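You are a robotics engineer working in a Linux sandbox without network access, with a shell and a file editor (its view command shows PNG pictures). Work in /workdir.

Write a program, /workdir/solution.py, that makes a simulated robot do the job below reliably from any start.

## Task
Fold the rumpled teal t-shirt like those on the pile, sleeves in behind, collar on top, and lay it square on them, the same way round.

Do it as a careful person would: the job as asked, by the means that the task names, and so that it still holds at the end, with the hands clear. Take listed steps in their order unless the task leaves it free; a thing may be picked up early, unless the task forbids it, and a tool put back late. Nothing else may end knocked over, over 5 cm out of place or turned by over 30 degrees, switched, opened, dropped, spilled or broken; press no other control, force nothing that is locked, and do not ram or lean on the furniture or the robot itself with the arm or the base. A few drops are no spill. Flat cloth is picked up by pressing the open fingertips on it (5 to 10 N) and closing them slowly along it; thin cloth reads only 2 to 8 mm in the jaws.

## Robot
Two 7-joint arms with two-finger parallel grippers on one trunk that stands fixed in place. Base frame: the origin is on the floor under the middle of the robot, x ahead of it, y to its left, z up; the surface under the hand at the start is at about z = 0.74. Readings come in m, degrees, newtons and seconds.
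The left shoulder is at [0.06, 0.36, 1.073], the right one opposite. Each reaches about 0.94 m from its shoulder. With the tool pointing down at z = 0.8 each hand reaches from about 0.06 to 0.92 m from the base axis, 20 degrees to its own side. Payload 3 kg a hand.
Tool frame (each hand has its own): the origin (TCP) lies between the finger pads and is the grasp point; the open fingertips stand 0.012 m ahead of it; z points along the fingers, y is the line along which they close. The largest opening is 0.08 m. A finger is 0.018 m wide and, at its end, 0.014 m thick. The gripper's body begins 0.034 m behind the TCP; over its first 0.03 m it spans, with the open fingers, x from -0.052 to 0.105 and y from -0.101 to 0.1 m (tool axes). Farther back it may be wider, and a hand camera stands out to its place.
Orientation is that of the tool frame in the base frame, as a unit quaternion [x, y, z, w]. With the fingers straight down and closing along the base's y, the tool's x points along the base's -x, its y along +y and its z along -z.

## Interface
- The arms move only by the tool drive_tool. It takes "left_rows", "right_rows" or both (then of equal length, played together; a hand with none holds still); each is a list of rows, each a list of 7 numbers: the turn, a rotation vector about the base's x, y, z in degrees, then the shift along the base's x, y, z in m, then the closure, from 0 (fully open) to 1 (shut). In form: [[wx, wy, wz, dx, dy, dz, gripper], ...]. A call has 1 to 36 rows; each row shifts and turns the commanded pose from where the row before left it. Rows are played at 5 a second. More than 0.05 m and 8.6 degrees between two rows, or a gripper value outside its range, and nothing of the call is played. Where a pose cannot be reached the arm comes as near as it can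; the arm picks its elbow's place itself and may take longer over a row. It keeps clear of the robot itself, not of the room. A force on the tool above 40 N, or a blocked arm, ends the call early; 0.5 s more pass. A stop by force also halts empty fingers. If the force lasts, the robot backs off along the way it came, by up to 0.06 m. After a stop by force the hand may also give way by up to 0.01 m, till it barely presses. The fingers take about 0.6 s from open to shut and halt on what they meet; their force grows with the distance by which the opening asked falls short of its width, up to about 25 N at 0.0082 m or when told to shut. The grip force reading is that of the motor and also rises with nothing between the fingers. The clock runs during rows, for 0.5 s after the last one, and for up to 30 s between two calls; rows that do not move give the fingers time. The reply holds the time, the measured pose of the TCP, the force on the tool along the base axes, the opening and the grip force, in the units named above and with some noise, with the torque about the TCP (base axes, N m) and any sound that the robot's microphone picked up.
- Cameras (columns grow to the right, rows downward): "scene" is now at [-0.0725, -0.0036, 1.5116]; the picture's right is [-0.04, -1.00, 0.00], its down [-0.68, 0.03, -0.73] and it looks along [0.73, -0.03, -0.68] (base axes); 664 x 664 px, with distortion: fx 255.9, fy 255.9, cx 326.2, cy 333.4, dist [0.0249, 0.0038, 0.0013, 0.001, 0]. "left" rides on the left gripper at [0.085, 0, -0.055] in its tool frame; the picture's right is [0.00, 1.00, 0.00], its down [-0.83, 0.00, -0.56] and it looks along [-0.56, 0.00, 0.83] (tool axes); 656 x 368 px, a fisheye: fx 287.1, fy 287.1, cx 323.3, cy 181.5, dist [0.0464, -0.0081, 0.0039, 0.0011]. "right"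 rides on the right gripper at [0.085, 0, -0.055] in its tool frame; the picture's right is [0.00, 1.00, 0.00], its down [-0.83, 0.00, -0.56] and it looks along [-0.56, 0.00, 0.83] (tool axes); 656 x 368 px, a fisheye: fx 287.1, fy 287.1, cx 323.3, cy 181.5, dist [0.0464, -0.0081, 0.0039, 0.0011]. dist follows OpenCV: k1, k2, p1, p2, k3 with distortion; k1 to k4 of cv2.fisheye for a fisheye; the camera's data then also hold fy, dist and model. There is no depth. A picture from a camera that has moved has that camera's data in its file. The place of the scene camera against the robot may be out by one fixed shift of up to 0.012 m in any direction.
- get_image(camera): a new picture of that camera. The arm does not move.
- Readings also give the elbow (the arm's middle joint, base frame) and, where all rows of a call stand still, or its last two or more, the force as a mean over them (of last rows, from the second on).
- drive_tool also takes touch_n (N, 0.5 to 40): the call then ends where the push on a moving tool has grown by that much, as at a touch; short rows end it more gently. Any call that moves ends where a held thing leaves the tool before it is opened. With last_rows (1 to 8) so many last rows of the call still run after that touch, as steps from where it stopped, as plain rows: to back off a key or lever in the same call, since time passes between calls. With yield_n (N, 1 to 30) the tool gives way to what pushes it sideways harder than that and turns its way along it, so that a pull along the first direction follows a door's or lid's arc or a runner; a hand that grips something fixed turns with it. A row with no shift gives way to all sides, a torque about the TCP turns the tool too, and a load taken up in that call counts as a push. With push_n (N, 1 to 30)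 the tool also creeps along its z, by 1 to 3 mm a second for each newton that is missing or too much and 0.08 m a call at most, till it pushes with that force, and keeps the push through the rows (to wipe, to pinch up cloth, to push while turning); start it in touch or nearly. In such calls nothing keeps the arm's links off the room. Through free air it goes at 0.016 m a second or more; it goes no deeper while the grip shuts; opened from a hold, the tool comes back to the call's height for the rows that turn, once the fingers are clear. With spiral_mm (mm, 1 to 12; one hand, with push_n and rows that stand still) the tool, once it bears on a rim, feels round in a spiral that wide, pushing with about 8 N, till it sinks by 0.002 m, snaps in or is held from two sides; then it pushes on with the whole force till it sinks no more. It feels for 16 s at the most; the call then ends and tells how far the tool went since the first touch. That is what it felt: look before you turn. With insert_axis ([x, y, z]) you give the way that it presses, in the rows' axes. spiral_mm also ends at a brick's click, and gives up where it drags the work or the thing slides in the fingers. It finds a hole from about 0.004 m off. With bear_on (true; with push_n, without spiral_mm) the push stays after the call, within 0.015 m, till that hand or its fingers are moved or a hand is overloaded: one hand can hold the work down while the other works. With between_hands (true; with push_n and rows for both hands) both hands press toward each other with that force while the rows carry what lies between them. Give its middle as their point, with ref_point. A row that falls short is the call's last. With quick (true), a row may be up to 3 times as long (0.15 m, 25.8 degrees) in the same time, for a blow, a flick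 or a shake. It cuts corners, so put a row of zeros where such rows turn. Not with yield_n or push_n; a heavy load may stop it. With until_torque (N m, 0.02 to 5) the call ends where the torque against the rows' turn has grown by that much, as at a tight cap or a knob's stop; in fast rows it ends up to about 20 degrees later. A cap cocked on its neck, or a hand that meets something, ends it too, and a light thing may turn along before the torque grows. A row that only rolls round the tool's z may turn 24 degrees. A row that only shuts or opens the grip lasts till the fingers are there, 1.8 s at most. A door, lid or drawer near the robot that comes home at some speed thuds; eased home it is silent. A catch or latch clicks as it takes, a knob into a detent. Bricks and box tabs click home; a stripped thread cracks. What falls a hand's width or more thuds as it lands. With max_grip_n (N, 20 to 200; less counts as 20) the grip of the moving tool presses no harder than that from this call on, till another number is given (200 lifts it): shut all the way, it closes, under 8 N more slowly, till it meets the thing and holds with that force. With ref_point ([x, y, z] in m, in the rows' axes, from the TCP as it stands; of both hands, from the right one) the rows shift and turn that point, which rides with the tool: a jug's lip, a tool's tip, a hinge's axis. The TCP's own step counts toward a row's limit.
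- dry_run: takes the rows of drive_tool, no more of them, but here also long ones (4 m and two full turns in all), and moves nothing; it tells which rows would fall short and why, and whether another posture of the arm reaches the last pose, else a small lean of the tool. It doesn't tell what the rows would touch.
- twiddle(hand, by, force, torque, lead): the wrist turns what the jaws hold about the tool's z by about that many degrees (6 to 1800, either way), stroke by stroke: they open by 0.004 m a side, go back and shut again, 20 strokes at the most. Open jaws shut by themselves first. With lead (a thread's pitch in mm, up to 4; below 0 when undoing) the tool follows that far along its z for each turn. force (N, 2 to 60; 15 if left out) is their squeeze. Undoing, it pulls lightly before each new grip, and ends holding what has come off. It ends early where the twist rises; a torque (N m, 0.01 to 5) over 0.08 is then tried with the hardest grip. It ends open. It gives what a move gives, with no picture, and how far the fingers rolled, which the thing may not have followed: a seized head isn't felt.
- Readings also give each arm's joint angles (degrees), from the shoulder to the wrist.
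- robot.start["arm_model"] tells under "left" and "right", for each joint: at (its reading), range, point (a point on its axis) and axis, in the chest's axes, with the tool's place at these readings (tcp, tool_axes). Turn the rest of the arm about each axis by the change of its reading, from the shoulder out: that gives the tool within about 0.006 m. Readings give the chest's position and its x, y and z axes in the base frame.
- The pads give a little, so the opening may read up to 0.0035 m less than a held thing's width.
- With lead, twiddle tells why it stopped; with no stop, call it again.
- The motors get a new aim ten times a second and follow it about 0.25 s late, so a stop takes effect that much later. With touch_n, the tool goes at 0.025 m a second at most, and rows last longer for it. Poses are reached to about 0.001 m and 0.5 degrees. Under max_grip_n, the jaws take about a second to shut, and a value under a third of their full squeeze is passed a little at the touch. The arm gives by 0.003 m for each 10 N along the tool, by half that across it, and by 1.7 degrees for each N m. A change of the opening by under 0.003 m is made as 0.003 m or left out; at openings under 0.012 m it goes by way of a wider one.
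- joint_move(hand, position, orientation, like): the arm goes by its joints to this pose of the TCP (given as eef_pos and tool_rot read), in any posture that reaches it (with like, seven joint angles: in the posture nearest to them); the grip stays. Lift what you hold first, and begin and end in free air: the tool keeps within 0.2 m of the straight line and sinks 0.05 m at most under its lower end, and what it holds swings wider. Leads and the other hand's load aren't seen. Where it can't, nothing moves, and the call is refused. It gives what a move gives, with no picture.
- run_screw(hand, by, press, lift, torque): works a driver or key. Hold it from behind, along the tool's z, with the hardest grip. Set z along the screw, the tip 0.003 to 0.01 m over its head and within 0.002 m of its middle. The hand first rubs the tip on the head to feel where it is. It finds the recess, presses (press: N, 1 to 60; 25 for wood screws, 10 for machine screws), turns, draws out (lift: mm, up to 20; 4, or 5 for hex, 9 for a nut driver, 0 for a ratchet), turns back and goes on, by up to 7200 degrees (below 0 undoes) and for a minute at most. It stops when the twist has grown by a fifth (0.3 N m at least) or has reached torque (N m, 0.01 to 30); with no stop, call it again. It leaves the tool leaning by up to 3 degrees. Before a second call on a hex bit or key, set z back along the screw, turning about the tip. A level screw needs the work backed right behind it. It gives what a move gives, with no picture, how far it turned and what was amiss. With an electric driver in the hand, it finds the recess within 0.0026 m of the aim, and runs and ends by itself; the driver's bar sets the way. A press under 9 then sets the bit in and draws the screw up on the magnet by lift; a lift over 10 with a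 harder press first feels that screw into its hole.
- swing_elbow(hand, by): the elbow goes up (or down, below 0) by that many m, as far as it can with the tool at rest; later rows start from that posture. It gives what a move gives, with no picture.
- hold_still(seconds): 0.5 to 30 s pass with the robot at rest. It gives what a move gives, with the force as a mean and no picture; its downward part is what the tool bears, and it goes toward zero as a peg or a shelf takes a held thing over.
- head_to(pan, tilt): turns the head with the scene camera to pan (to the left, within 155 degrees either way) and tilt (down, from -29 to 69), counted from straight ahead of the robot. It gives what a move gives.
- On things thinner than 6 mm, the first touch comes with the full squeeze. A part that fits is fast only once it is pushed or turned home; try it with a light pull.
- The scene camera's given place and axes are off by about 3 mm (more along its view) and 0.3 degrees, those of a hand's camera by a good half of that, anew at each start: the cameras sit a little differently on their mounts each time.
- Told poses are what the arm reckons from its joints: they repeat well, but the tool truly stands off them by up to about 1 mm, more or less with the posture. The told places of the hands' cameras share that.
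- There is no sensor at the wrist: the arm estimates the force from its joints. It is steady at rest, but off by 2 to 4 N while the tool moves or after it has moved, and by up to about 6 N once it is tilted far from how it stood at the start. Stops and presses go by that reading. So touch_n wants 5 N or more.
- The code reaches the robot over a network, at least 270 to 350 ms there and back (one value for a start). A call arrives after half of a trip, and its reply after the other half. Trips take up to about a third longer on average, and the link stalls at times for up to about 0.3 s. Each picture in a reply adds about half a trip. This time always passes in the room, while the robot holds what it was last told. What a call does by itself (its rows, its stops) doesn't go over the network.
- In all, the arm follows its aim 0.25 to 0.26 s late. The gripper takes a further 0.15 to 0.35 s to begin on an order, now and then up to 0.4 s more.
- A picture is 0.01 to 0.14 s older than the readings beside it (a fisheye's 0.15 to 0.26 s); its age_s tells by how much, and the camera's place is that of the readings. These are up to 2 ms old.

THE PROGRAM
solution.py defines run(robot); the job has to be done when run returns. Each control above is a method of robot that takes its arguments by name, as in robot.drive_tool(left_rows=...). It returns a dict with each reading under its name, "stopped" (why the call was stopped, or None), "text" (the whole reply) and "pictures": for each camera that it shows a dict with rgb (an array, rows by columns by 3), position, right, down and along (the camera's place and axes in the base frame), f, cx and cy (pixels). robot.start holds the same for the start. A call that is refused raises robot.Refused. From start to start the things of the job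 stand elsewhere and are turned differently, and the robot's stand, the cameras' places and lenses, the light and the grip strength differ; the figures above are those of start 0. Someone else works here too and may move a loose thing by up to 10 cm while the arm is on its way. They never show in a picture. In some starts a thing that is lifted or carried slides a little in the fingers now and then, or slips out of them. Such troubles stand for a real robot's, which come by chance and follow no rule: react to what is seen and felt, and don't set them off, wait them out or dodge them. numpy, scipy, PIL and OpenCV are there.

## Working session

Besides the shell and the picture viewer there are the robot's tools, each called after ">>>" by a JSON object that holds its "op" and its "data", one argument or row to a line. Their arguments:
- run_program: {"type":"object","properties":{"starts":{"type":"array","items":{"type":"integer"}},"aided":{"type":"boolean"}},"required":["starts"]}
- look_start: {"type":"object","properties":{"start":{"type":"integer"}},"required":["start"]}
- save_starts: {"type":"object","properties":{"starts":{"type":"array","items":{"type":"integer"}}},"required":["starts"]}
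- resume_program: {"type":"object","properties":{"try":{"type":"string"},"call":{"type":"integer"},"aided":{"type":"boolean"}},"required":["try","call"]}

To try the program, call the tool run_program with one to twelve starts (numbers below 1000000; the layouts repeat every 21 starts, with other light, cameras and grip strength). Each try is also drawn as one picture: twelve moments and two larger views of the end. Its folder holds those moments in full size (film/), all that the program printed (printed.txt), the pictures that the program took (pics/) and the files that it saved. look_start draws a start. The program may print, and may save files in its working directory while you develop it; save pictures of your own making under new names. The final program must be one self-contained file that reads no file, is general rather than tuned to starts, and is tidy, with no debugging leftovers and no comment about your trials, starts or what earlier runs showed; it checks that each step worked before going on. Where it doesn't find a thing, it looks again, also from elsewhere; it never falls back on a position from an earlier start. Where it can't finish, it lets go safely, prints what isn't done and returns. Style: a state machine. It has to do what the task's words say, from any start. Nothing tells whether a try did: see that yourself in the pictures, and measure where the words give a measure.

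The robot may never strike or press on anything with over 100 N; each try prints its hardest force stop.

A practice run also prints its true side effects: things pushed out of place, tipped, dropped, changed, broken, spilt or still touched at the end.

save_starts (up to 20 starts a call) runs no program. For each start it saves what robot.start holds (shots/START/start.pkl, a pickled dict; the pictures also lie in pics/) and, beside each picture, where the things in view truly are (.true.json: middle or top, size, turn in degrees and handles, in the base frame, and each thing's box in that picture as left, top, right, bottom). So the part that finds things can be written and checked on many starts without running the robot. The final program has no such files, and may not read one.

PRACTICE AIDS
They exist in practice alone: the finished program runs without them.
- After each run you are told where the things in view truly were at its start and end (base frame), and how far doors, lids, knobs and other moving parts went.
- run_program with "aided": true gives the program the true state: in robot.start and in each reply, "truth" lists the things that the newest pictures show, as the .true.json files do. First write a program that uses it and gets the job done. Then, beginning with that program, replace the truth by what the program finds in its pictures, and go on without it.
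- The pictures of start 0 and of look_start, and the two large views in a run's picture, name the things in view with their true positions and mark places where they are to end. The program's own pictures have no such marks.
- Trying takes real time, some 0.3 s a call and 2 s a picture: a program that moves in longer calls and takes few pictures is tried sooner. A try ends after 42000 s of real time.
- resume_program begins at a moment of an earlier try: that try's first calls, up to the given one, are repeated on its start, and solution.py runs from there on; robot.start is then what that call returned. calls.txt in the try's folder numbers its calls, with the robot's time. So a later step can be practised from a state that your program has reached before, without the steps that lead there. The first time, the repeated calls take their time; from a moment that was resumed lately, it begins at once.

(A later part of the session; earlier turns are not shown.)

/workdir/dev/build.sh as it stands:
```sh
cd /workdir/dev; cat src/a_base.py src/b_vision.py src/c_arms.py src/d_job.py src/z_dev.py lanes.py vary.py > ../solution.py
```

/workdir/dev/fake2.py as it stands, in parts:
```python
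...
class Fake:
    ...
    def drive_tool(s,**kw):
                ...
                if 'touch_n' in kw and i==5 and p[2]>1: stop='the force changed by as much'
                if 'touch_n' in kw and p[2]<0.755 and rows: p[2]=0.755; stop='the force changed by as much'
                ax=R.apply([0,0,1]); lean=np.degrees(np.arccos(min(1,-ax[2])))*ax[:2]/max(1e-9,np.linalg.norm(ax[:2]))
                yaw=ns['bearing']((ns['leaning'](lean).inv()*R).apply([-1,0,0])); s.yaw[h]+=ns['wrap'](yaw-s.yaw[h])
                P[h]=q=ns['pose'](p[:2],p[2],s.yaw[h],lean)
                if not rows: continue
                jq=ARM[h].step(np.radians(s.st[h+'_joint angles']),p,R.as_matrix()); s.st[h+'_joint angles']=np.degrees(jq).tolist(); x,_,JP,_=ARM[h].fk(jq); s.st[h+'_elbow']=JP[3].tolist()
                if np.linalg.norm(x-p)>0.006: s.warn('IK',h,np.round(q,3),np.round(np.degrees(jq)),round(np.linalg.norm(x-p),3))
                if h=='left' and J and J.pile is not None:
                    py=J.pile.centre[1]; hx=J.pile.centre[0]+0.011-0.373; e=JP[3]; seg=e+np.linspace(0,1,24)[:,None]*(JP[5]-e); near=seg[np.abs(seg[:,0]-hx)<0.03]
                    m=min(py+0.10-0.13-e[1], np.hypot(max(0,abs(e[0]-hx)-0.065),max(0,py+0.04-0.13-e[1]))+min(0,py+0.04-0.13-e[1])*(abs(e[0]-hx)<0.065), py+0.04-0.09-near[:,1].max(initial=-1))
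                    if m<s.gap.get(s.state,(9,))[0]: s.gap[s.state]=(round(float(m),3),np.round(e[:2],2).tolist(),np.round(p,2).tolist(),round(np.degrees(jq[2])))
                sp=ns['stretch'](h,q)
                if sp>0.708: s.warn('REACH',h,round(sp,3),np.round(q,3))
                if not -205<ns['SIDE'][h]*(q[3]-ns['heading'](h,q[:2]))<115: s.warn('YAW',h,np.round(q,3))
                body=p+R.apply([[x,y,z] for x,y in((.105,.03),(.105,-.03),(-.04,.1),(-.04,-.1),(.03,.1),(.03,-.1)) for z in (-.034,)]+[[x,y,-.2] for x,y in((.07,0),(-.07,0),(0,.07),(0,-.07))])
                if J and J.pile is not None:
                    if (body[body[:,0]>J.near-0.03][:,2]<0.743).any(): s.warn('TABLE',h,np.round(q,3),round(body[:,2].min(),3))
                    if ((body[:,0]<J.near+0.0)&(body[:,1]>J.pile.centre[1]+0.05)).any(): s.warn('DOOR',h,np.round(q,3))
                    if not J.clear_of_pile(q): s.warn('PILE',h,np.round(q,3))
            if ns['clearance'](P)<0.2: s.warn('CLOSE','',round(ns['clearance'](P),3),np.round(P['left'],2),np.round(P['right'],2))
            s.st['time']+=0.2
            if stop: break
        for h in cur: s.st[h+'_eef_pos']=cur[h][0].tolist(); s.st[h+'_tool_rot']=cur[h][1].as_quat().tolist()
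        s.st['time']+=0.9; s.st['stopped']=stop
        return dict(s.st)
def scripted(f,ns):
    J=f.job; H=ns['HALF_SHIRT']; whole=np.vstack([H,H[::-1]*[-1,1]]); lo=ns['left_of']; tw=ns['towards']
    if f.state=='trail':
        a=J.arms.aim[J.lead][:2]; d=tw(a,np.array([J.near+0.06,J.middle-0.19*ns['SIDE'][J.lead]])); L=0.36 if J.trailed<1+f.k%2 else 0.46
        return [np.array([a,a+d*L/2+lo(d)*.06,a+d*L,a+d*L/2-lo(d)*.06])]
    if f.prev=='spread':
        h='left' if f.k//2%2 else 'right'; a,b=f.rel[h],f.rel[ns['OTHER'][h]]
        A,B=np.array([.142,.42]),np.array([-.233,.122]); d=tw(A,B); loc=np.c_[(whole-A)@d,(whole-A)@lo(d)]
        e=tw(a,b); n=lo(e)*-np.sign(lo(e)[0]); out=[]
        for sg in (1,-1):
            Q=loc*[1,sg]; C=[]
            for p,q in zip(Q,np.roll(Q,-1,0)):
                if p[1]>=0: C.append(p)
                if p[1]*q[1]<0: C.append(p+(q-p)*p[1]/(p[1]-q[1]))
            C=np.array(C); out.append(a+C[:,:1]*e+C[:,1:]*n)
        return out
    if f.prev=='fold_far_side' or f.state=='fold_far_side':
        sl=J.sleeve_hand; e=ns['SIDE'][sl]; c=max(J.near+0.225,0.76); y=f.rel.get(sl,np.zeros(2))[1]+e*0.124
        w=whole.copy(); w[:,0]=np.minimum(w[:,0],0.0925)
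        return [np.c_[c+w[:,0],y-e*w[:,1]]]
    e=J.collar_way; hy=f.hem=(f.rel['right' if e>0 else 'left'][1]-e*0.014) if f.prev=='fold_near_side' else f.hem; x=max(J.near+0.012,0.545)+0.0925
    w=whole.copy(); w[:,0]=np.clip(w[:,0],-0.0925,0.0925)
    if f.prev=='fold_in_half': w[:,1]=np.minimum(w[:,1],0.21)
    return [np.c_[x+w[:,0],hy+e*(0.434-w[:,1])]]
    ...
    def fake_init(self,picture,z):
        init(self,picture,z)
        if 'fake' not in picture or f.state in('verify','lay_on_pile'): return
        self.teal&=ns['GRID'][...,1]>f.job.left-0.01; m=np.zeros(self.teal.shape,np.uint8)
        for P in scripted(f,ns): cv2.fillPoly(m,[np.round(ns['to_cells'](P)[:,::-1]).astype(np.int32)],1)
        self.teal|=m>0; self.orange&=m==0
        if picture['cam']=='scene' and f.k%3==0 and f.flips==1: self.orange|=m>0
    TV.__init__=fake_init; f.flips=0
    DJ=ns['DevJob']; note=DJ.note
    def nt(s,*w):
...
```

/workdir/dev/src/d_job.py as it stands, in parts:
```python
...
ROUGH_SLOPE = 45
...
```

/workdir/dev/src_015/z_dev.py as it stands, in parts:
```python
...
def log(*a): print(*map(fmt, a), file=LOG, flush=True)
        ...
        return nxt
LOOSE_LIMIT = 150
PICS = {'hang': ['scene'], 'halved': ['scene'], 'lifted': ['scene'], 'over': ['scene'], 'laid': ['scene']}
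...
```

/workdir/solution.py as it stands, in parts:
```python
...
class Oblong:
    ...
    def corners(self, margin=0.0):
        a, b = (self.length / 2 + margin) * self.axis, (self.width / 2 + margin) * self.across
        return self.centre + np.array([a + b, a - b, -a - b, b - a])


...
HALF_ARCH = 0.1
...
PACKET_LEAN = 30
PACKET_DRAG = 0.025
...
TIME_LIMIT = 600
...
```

```bash
cd /workdir/dev; cat > vary.py <<'E'
def vary(k):
    G = globals()
    V = dict(TIME_LIMIT=330, ROUGH_SLOPE=(45, 30)[k in (1, 4, 5, 6, 9, 11)], HALF_ARCH=(0.15, 0.11)[k % 2],
             PACKET_OPENING=(0.04, 0.06, 0.03)[k % 3], PACKET_LEAN=(22, 8)[k in (2, 8, 3, 4, 10)], PACKET_DRAG=(0.02, 0.05)[k // 2 % 2])
    G.update(V); log('lane', k, V)
E
sed -i 's/^LOOSE_LIMIT = 150/LOOSE_LIMIT = 170/; s/^PICS = .*/PICS = {"hang": ["scene"], "lifted": ["scene"], "over": ["scene"]}/' src/z_dev.py
python3 - <<'E'
s=open('fake2.py').read()
s=s.replace("""                if h=='left' and J and J.pile is not None:
                    py=J.pile.centre[1]; hx=J.pile.centre[0]+0.011-0.373;""","""                if h=='left' and J and J.home is not None:
                    py=J.home.centre[1]; hx=J.home.centre[0]+0.011-0.373;""")
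s=s.replace("(body[:,1]>J.pile.centre[1]+0.05)","(body[:,1]>(J.home or J.pile).centre[1]+0.05)")
s=s.replace("""    e=J.collar_way; hy=""","""    if J.stage in('turned','laid'):
        a=J.home.axis; c=lo(a)*0.088; p=J.parking
        return [np.array([p+c,p-c,p-c+0.22*a,p+c+0.22*a])]
    e=J.collar_way; hy=""")
s=s.replace("""        if 'fake' not in picture or f.state in('verify','lay_on_pile'): return""","""        if 'fake' not in picture or f.state in('verify','lay_on_pile','fetch_pile','return_pile'): return""")
s=s.replace("""    DJ=ns['DevJob']; note=DJ.note""","""    DJ=ns['DevJob']; note=DJ.note; mp=DJ.measure_pile
    def fmp(s,picture,guess):
        if f.state=='survey': return mp(s,picture,guess)
        import copy
        p=copy.copy(s.pile); d=guess-p.centre; p.centre=p.centre+d; p.foot=p.foot+d; s.pile=p; return True
    DJ.measure_pile=fmp""")
s=s.replace("self.teal&=ns['GRID'][...,1]>f.job.left-0.01;","self.teal&=ns['GRID'][...,1]>f.job.home.corners()[:,1].min()-0.01; self.teal&=f.job.pile is f.job.home;")
open('fake2.py','w').write(s)
E
sh build.sh; time python3 fake2.py /workdir/solution.py 0 1 2 6; grep -v '^   c' /tmp/fk/log0.txt | cut -c1-250
```

```text
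   0 turn_over CLOSE  0.196 [   0.74    0.1     0.89 -147.27   -9.64   -0.      0.  ] [ 0.58 -0.01  0.87  9.09 24.55  0.    0.  ]
   0 return_pile PILE left [  0.69    0.087   0.759 -91.273   0.171  40.      0.   ]
0 time 258 cpu 8.3 verify [('survey', 'l', -9), ('fold_near_side', 'l', 0), ('turn_over', 'l', 1), ('fetch_pile', 'l', -8), ('fetch_pile', 'l', -53), ('fetch_pile', 'l', -1), ('lay_on_pile', 'l', -23), ('lay_on_pile', 'r', 2)] 
      fetch_pile (0.028, [0.34, 0.38], [0.79, 0.46, 0.89], -4)
      verify (0.032, [0.33, 0.38], [0.78, 0.45, 1.05], -12)
   1 turn_over CLOSE  0.177 [   0.7     0.12    0.88 -155.45   -9.73   -0.      0.  ] [ 0.54  0.03  0.86  6.82 25.91 -0.    0.  ]
   1 return_pile PILE left [  0.669   0.143   0.759 -90.815  -0.104  40.      0.   ]
1 time 272 cpu 9.0 verify [('take_side', 'l', 1), ('fetch_pile', 'l', 0), ('fetch_pile', 'l', -52), ('fetch_pile', 'l', -1), ('lay_on_pile', 'r', 2)] 
      fetch_pile (0.028, [0.31, 0.42], [0.74, 0.51, 0.89], 5)
   2 trail CLOSE  0.176 [  0.42   0.28   1.   -50.    -0.     0.     0.  ] [ 0.58  0.2   1.25 60.   16.38 17.54  0.  ]
   2 turn_over CLOSE  0.195 [ 0.59 -0.02  0.92  0.   18.13  0.    0.  ] [  0.62  -0.19   0.89 139.38  -6.87   0.     0.  ]
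   2 return_pile PILE left [  0.671   0.083   0.759 -90.241  -0.639  39.995   0.   ]
2 time 255 cpu 7.4 verify [('survey', 'l', -28), ('take_tip', 'l', 0), ('fold_far_side', 'l', 1), ('fold_far_side', 'l', -1), ('fetch_pile', 'l', -21), ('fetch_pile', 'l', -53), ('fetch_pile', 'l', -1), ('verify', 'l', -27)] 
      trail (0.02, [0.0, 0.39], [0.42, 0.28, 1.0], -6)
      spread (0.027, [0.32, 0.32], [0.68, 0.26, 0.79], 1)
      take_side (0.015, [0.37, 0.33], [0.82, 0.25, 0.83], 10)
      fold_far_side (0.014, [0.37, 0.33], [0.82, 0.25, 0.83], 10)
      fetch_pile (0.016, [0.31, 0.33], [0.74, 0.41, 0.89], -16)
      lay_on_pile (0.018, [0.32, 0.33], [0.82, 0.22, 1.02], 0)
   6 turn_over CLOSE  0.183 [ 0.61  0.02  0.89  0.   22.87  0.    0.  ] [  0.7   -0.1    0.87 155.62  -0.91   3.74   0.  ]
   6 return_pile PILE left [  0.69    0.134   0.759 -90.598  -0.319  39.999   0.   ]
6 time 250 cpu 8.9 verify [('fetch_pile', 'l', 0), ('fetch_pile', 'l', -53), ('fetch_pile', 'l', -1), ('lay_on_pile', 'l', -16), ('lay_on_pile', 'l', 7)] 
lane 0 {'TIME_LIMIT': 330, 'ROUGH_SLOPE': 45, 'HALF_ARCH': 0.15, 'PACKET_OPENING': 0.04, 'PACKET_LEAN': 22, 'PACKET_DRAG': 0.02}
state survey
pile [0.789,0.485] -0.2454 [0.18,0.187] 0.2407 print [0.777,0.49] 0.7827
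mat [0.57,-0.276]
state inspect
state choose
stage loose area 0.03462 print False
sides ()
state take_tip
state trail
length 0.4404
state spread
span 0.4404 0.4704
state inspect
state choose
stage spread area 0.1053 print False
sides (([0.53,-0.096] [0.83,-0.22] True))
state take_side
try -12.37 left True [0.569,-0.047,0.755,-38.615,7.814,-6.241,0.035] [0.825,-0.207,0.755,141.385,-0.0,0.0,0.035] 0.2342
state fold_far_side
hang
face up True yaws {'left': -90, 'right': 90} sleeve left
state inspect
state choose
stage loose area 0.1134 print False
sides (([0.544,0.172] [0.64,-0.142] True))
state take_side
try -75.24 left False [0.567,0.172,0.755,-89.315,0.0,-0.0,0.035] [0.654,-0.127,0.755,90.685,-0.0,0.0,0.035] 0.3116
state fold_far_side
hang
face up False yaws {'left': -90, 'right': 90} sleeve left
state inspect
state choose
stage one side area 0.1134 print False
sides (([0.544,0.172] [0.64,-0.142] True))
one side misfit 0.000553 crease [0.095,0.095] wavy 2.776e-17 hem [0.154,0.434] cuff [0.25,0.119] origin [0.794,0.292] -90
state fold_near_side
left held [0.322,0.119] flap 0.1217
right held [0.235,0.419] flap 0.04309
try [0.567,0.172,0.755,-89.315,0.0,-0.0,0.035] [0.654,-0.127,0.755,90.685,-0.0,0.0,0.035] 0.3116
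state inspect
state choose
stage strip area 0.07948 print False
strip centre [0.675,0.089] 90 widths [0.188,0.188] length 0.436 wavy 0.001798 skew 7.307e-14 notch 0.01
state fold_in_half
half [0.675,-0.116,0.755,0.0,0.0,0.0,0.035] [0.675,0.257,0.785,0.0,-0.0,-28.0,0.0]
state inspect
state choose
stage packet area 0.03737 print False
packet foot [0.675,0.095] 90 widths [0.188,0.188] length 0.212 wavy 4.163e-17 skew 2.577e-14 fill 0.9377 notch 0.01
state turn_over
carry [0.751,0.109,0.755,-180.0,-10.0,0.0,0.04] [0.599,0.109,0.755,-0.0,30.0,-0.0,0.04] [0.825,-0.071,0.962,-90.245,25.4,-22.014,0.0] [0.825,-0.223,0.962,89.755,22.086,19.948,0.0]
lifted
over
state inspect
state choose
stage turned area 0.0395 print False
packet foot [0.589,-0.146] -6.368e-15 widths [0.178,0.178] length 0.222 wavy 6.939e-17 skew -2.075e-14 fill 0.9996 notch 1.388e-17
state fetch_pile
state inspect
state choose
stage turned area 0.0395 print False
packet foot [0.589,-0.146] -6.368e-15 widths [0.178,0.178] length 0.222 wavy 6.939e-17 skew -2.075e-14 fill 0.9996 notch 1.388e-17
state lay_on_pile
carry [0.603,-0.075,0.755,-90.0,-0.0,-20.0,0.04] [0.603,-0.217,0.755,90.0,0.0,20.0,0.04] [0.814,0.224,1.015,-90.245,21.914,-20.051,0.0] [0.814,0.082,1.015,89.755,25.535,21.973,0.0]
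lifted
over
state return_pile
state verify
real	0m35.210s
user	0m32.946s
sys	0m1.931s
```

```bash
cd /workdir/dev; cat e8.py | head -70; grep -v '^   c' ../runs/016_start0/log.txt | cut -c1-220 | head -30; ls ../runs | sed 's/_.*//' | uniq -c
```

```text
def truth(R):
    t = R.get('truth') or []; t = t['things'] if isinstance(t, dict) else t
    return [(o['centre'], o.get('yaw_deg', o.get('turn'))) for o in t if 'folded' in o['name']] or [list(o.keys()) for o in t[:1]]
def look(job, xy, tag):
    job.robot.tag = tag
    job.look_at_pile(np.array(xy))
    R = job.robot.get_image(camera='left'); log(tag, [o for o in (R['truth']['things'] if isinstance(R['truth'], dict) else R['truth']) if 'folded' in o['name']])
def test_pile(job, k):
    arms, pile = job.arms, job.pile
    home = pile.centre.copy()
    heap = [o for o in (job.robot.start['truth']['things'] if isinstance(job.robot.start['truth'], dict) else job.robot.start['truth']) if 'teal' in o['name']][0]
    ymax = max(c[1] for c in heap['corners'])
    goal = np.array([0.70, max(0.16, ymax + 0.16)]); d = goal - home
    d[0] = max(d[0], 0.3 * d[1]); goal = home + d
    log('goal', home, goal)
    if k in (0, 5):
        p = pose(home - [0.02, 0], job.pile_top + 0.03, -90, (6, 0), WIDE_OPEN) if k == 0 else pose(home, job.pile_top + 0.03, -90, (0, 0), WIDE_OPEN)
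        arms.arrange_elbows({'left': p}); arms.move({'left': changed(p, up=0.05)}, {'left': p})
        arms.play(arms.plan([{'left': changed(p, up=-0.03), 'step': 0.005}]), touch_n=8)
        p = arms.aim['left']
        arms.move({'left': changed(p, d), 'step': 0.02}, {'left': changed(p, d, up=0.05)})
    else:
        out = 8 if k % 2 else 0
        def at(c, gap, z): return reaching('left', c + (pile.width / 2 + gap) * pile.across, z, -90, (0, out), WIDE_OPEN)
        legs = [{'left': at(home, 0.025, 0.85)}, {'left': at(home, 0.025, 0.759), 'step': 0.025}, {'left': at(home, 0.008, 0.759), 'step': 0.01},
                {'left': at(goal, 0.008, 0.759), 'step': 0.02}, {'left': at(goal, 0.025, 0.759), 'step': 0.01}, {'left': at(goal, 0.025, 0.85)}]
        arms.elbow_limit['left'] -= 0.1
        arms.arrange_elbows(*legs)
        arms.elbow_limit['left'] += 0.1
        log('lean', legs[1]['left'])
        arms.move(*legs[:2]); job.robot.tag = 'side'; job.picture('scene'); arms.move(*legs[2:4]); arms.move(*legs[4:])
    look(job, goal, 'fetched')
    def at(c, gap, z): return pose(c - (pile.width / 2 + gap) * pile.across, z, -90, 40 * pile.across, WIDE_OPEN)
    legs = [{'left': at(goal, 0.035, 0.86)}, {'left': at(goal, 0.035, 0.758), 'step': 0.025}, {'left': at(goal, 0.014, 0.758), 'step': 0.01},
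            {'left': at(home, 0.014, 0.758), 'step': 0.02}, {'left': at(home, 0.035, 0.758), 'step': 0.01}, {'left': at(home, 0.035, 0.86)}]
    arms.arrange_elbows(*legs)
    arms.move(*legs[:2]); job.robot.tag = 'back'; job.picture('scene'); arms.move(*legs[2:4]); arms.move(*legs[4:])
    look(job, home, 'returned')
def test_inline(job, k):
    arms = job.arms
    far = HANDS[k % 2]; near = OTHER[far]; s = SIDE[far]; lean = (22, 35, 30)[k // 2 % 3]
    y = 0.07 if far == 'left' else 0.0
    x0 = job.near + 0.035; z = 0.84
    mid0 = np.array([x0 + 0.07, y]); mid1 = np.array([0.80, 0.15])
    def pair(mid, z, turn, splay, ahead=0):
        line = unit(s * turn)
        return {far: reaching(far, mid + 0.07 * line, z, -s * (180 - turn), -splay[0] * line + (ahead, 0), SIDE_OPENING),
                near: reaching(near, mid - 0.07 * line, z, s * turn, splay[1] * line + (ahead, 0), SIDE_OPENING)}
    grip = pair(mid0, z, 0, (10, lean))
    log('grip', far, grip[far], grip[near], clearance(grip))
    arms.move({h: job.resting(h) for h in HANDS})
    legs = [grip, pair(mid0 + [0, 0.1 * s], 0.98, 20, (12, lean)), pair(mid0 + [0.03, 0.08], 1.03, 90, (22, 22)), pair(mid1, 1.04, 90, (22, 22), 25),
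            pair(np.array([0.6, 0.15]), 0.84, 90, (22, 22), 20)]
    log('ready', job.get_ready(grip, legs[1:]))
    arms.move(raised(grip, 0.07), grip); job.robot.tag = 'inline'; job.picture('scene')
    log('joints', arms.reading['left_joint angles'], arms.reading['right_joint angles'])
    for leg in legs[1:]:
        arms.move(leg)
    job.picture('scene')
    arms.move({h: job.resting(h) for h in HANDS})
def run(robot):
    k = lane(robot); job = DevJob(Proxy(robot))
    job.survey()
    for test in (test_inline, test_pile):
        try: test(job, k)
        except Exception: log(traceback.format_exc()[-400:]); job.arms.play(job.arms.plan([raised(job.arms.aim, 0.1), {h: job.resting(h) for h in HANDS}]))
pile [0.797,0.485] 1.81 [0.174,0.187] 0.2281 print [0.778,0.488] 0.7746 mat [0.57,-0.276]
grip left [0.745,0.07,0.84,-180.0,-10.0,0.0,0.035] [0.605,0.07,0.84,0.0,22.0,0.0,0.035] 0.0946
ready True
joints (8.3 61.3 24 59 -17.8 72.6 -150.8) (44.5 37.5 -6.3 105.6 -28 22.2 64.8)
goal [0.797,0.485] [0.755,0.345]
fetched ({'name': 'folded school t-shirt', 'centre': [0.769, 0.408, 0.771], 'size': [0.189, 0.229, 0.021], 'yaw': -71.0, 'tilt': 0, 'foot_top_z': [0.761, 0.782]} {'name': 'folded school t-shirt', 'centre': [0.774, 0.433,
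returned ({'name': 'folded school t-shirt', 'centre': [0.802, 0.495, 0.771], 'size': [0.189, 0.229, 0.021], 'yaw': -78.0, 'tilt': 0, 'foot_top_z': [0.761, 0.782]} {'name': 'folded school t-shirt', 'centre': [0.798, 0.496
      1 003
     12 004
     12 005
      7 006
     12 007
     12 008
     12 009
      6 010
      1 011
      1 012
      3 013
     12 014
     12 015
      7 016
      4 017
```

```bash
cd /workdir/dev; rm -rf src_018; cp -r src src_018; sh build.sh; python3 -m py_compile ../solution.py
```

```text
(no output)
```

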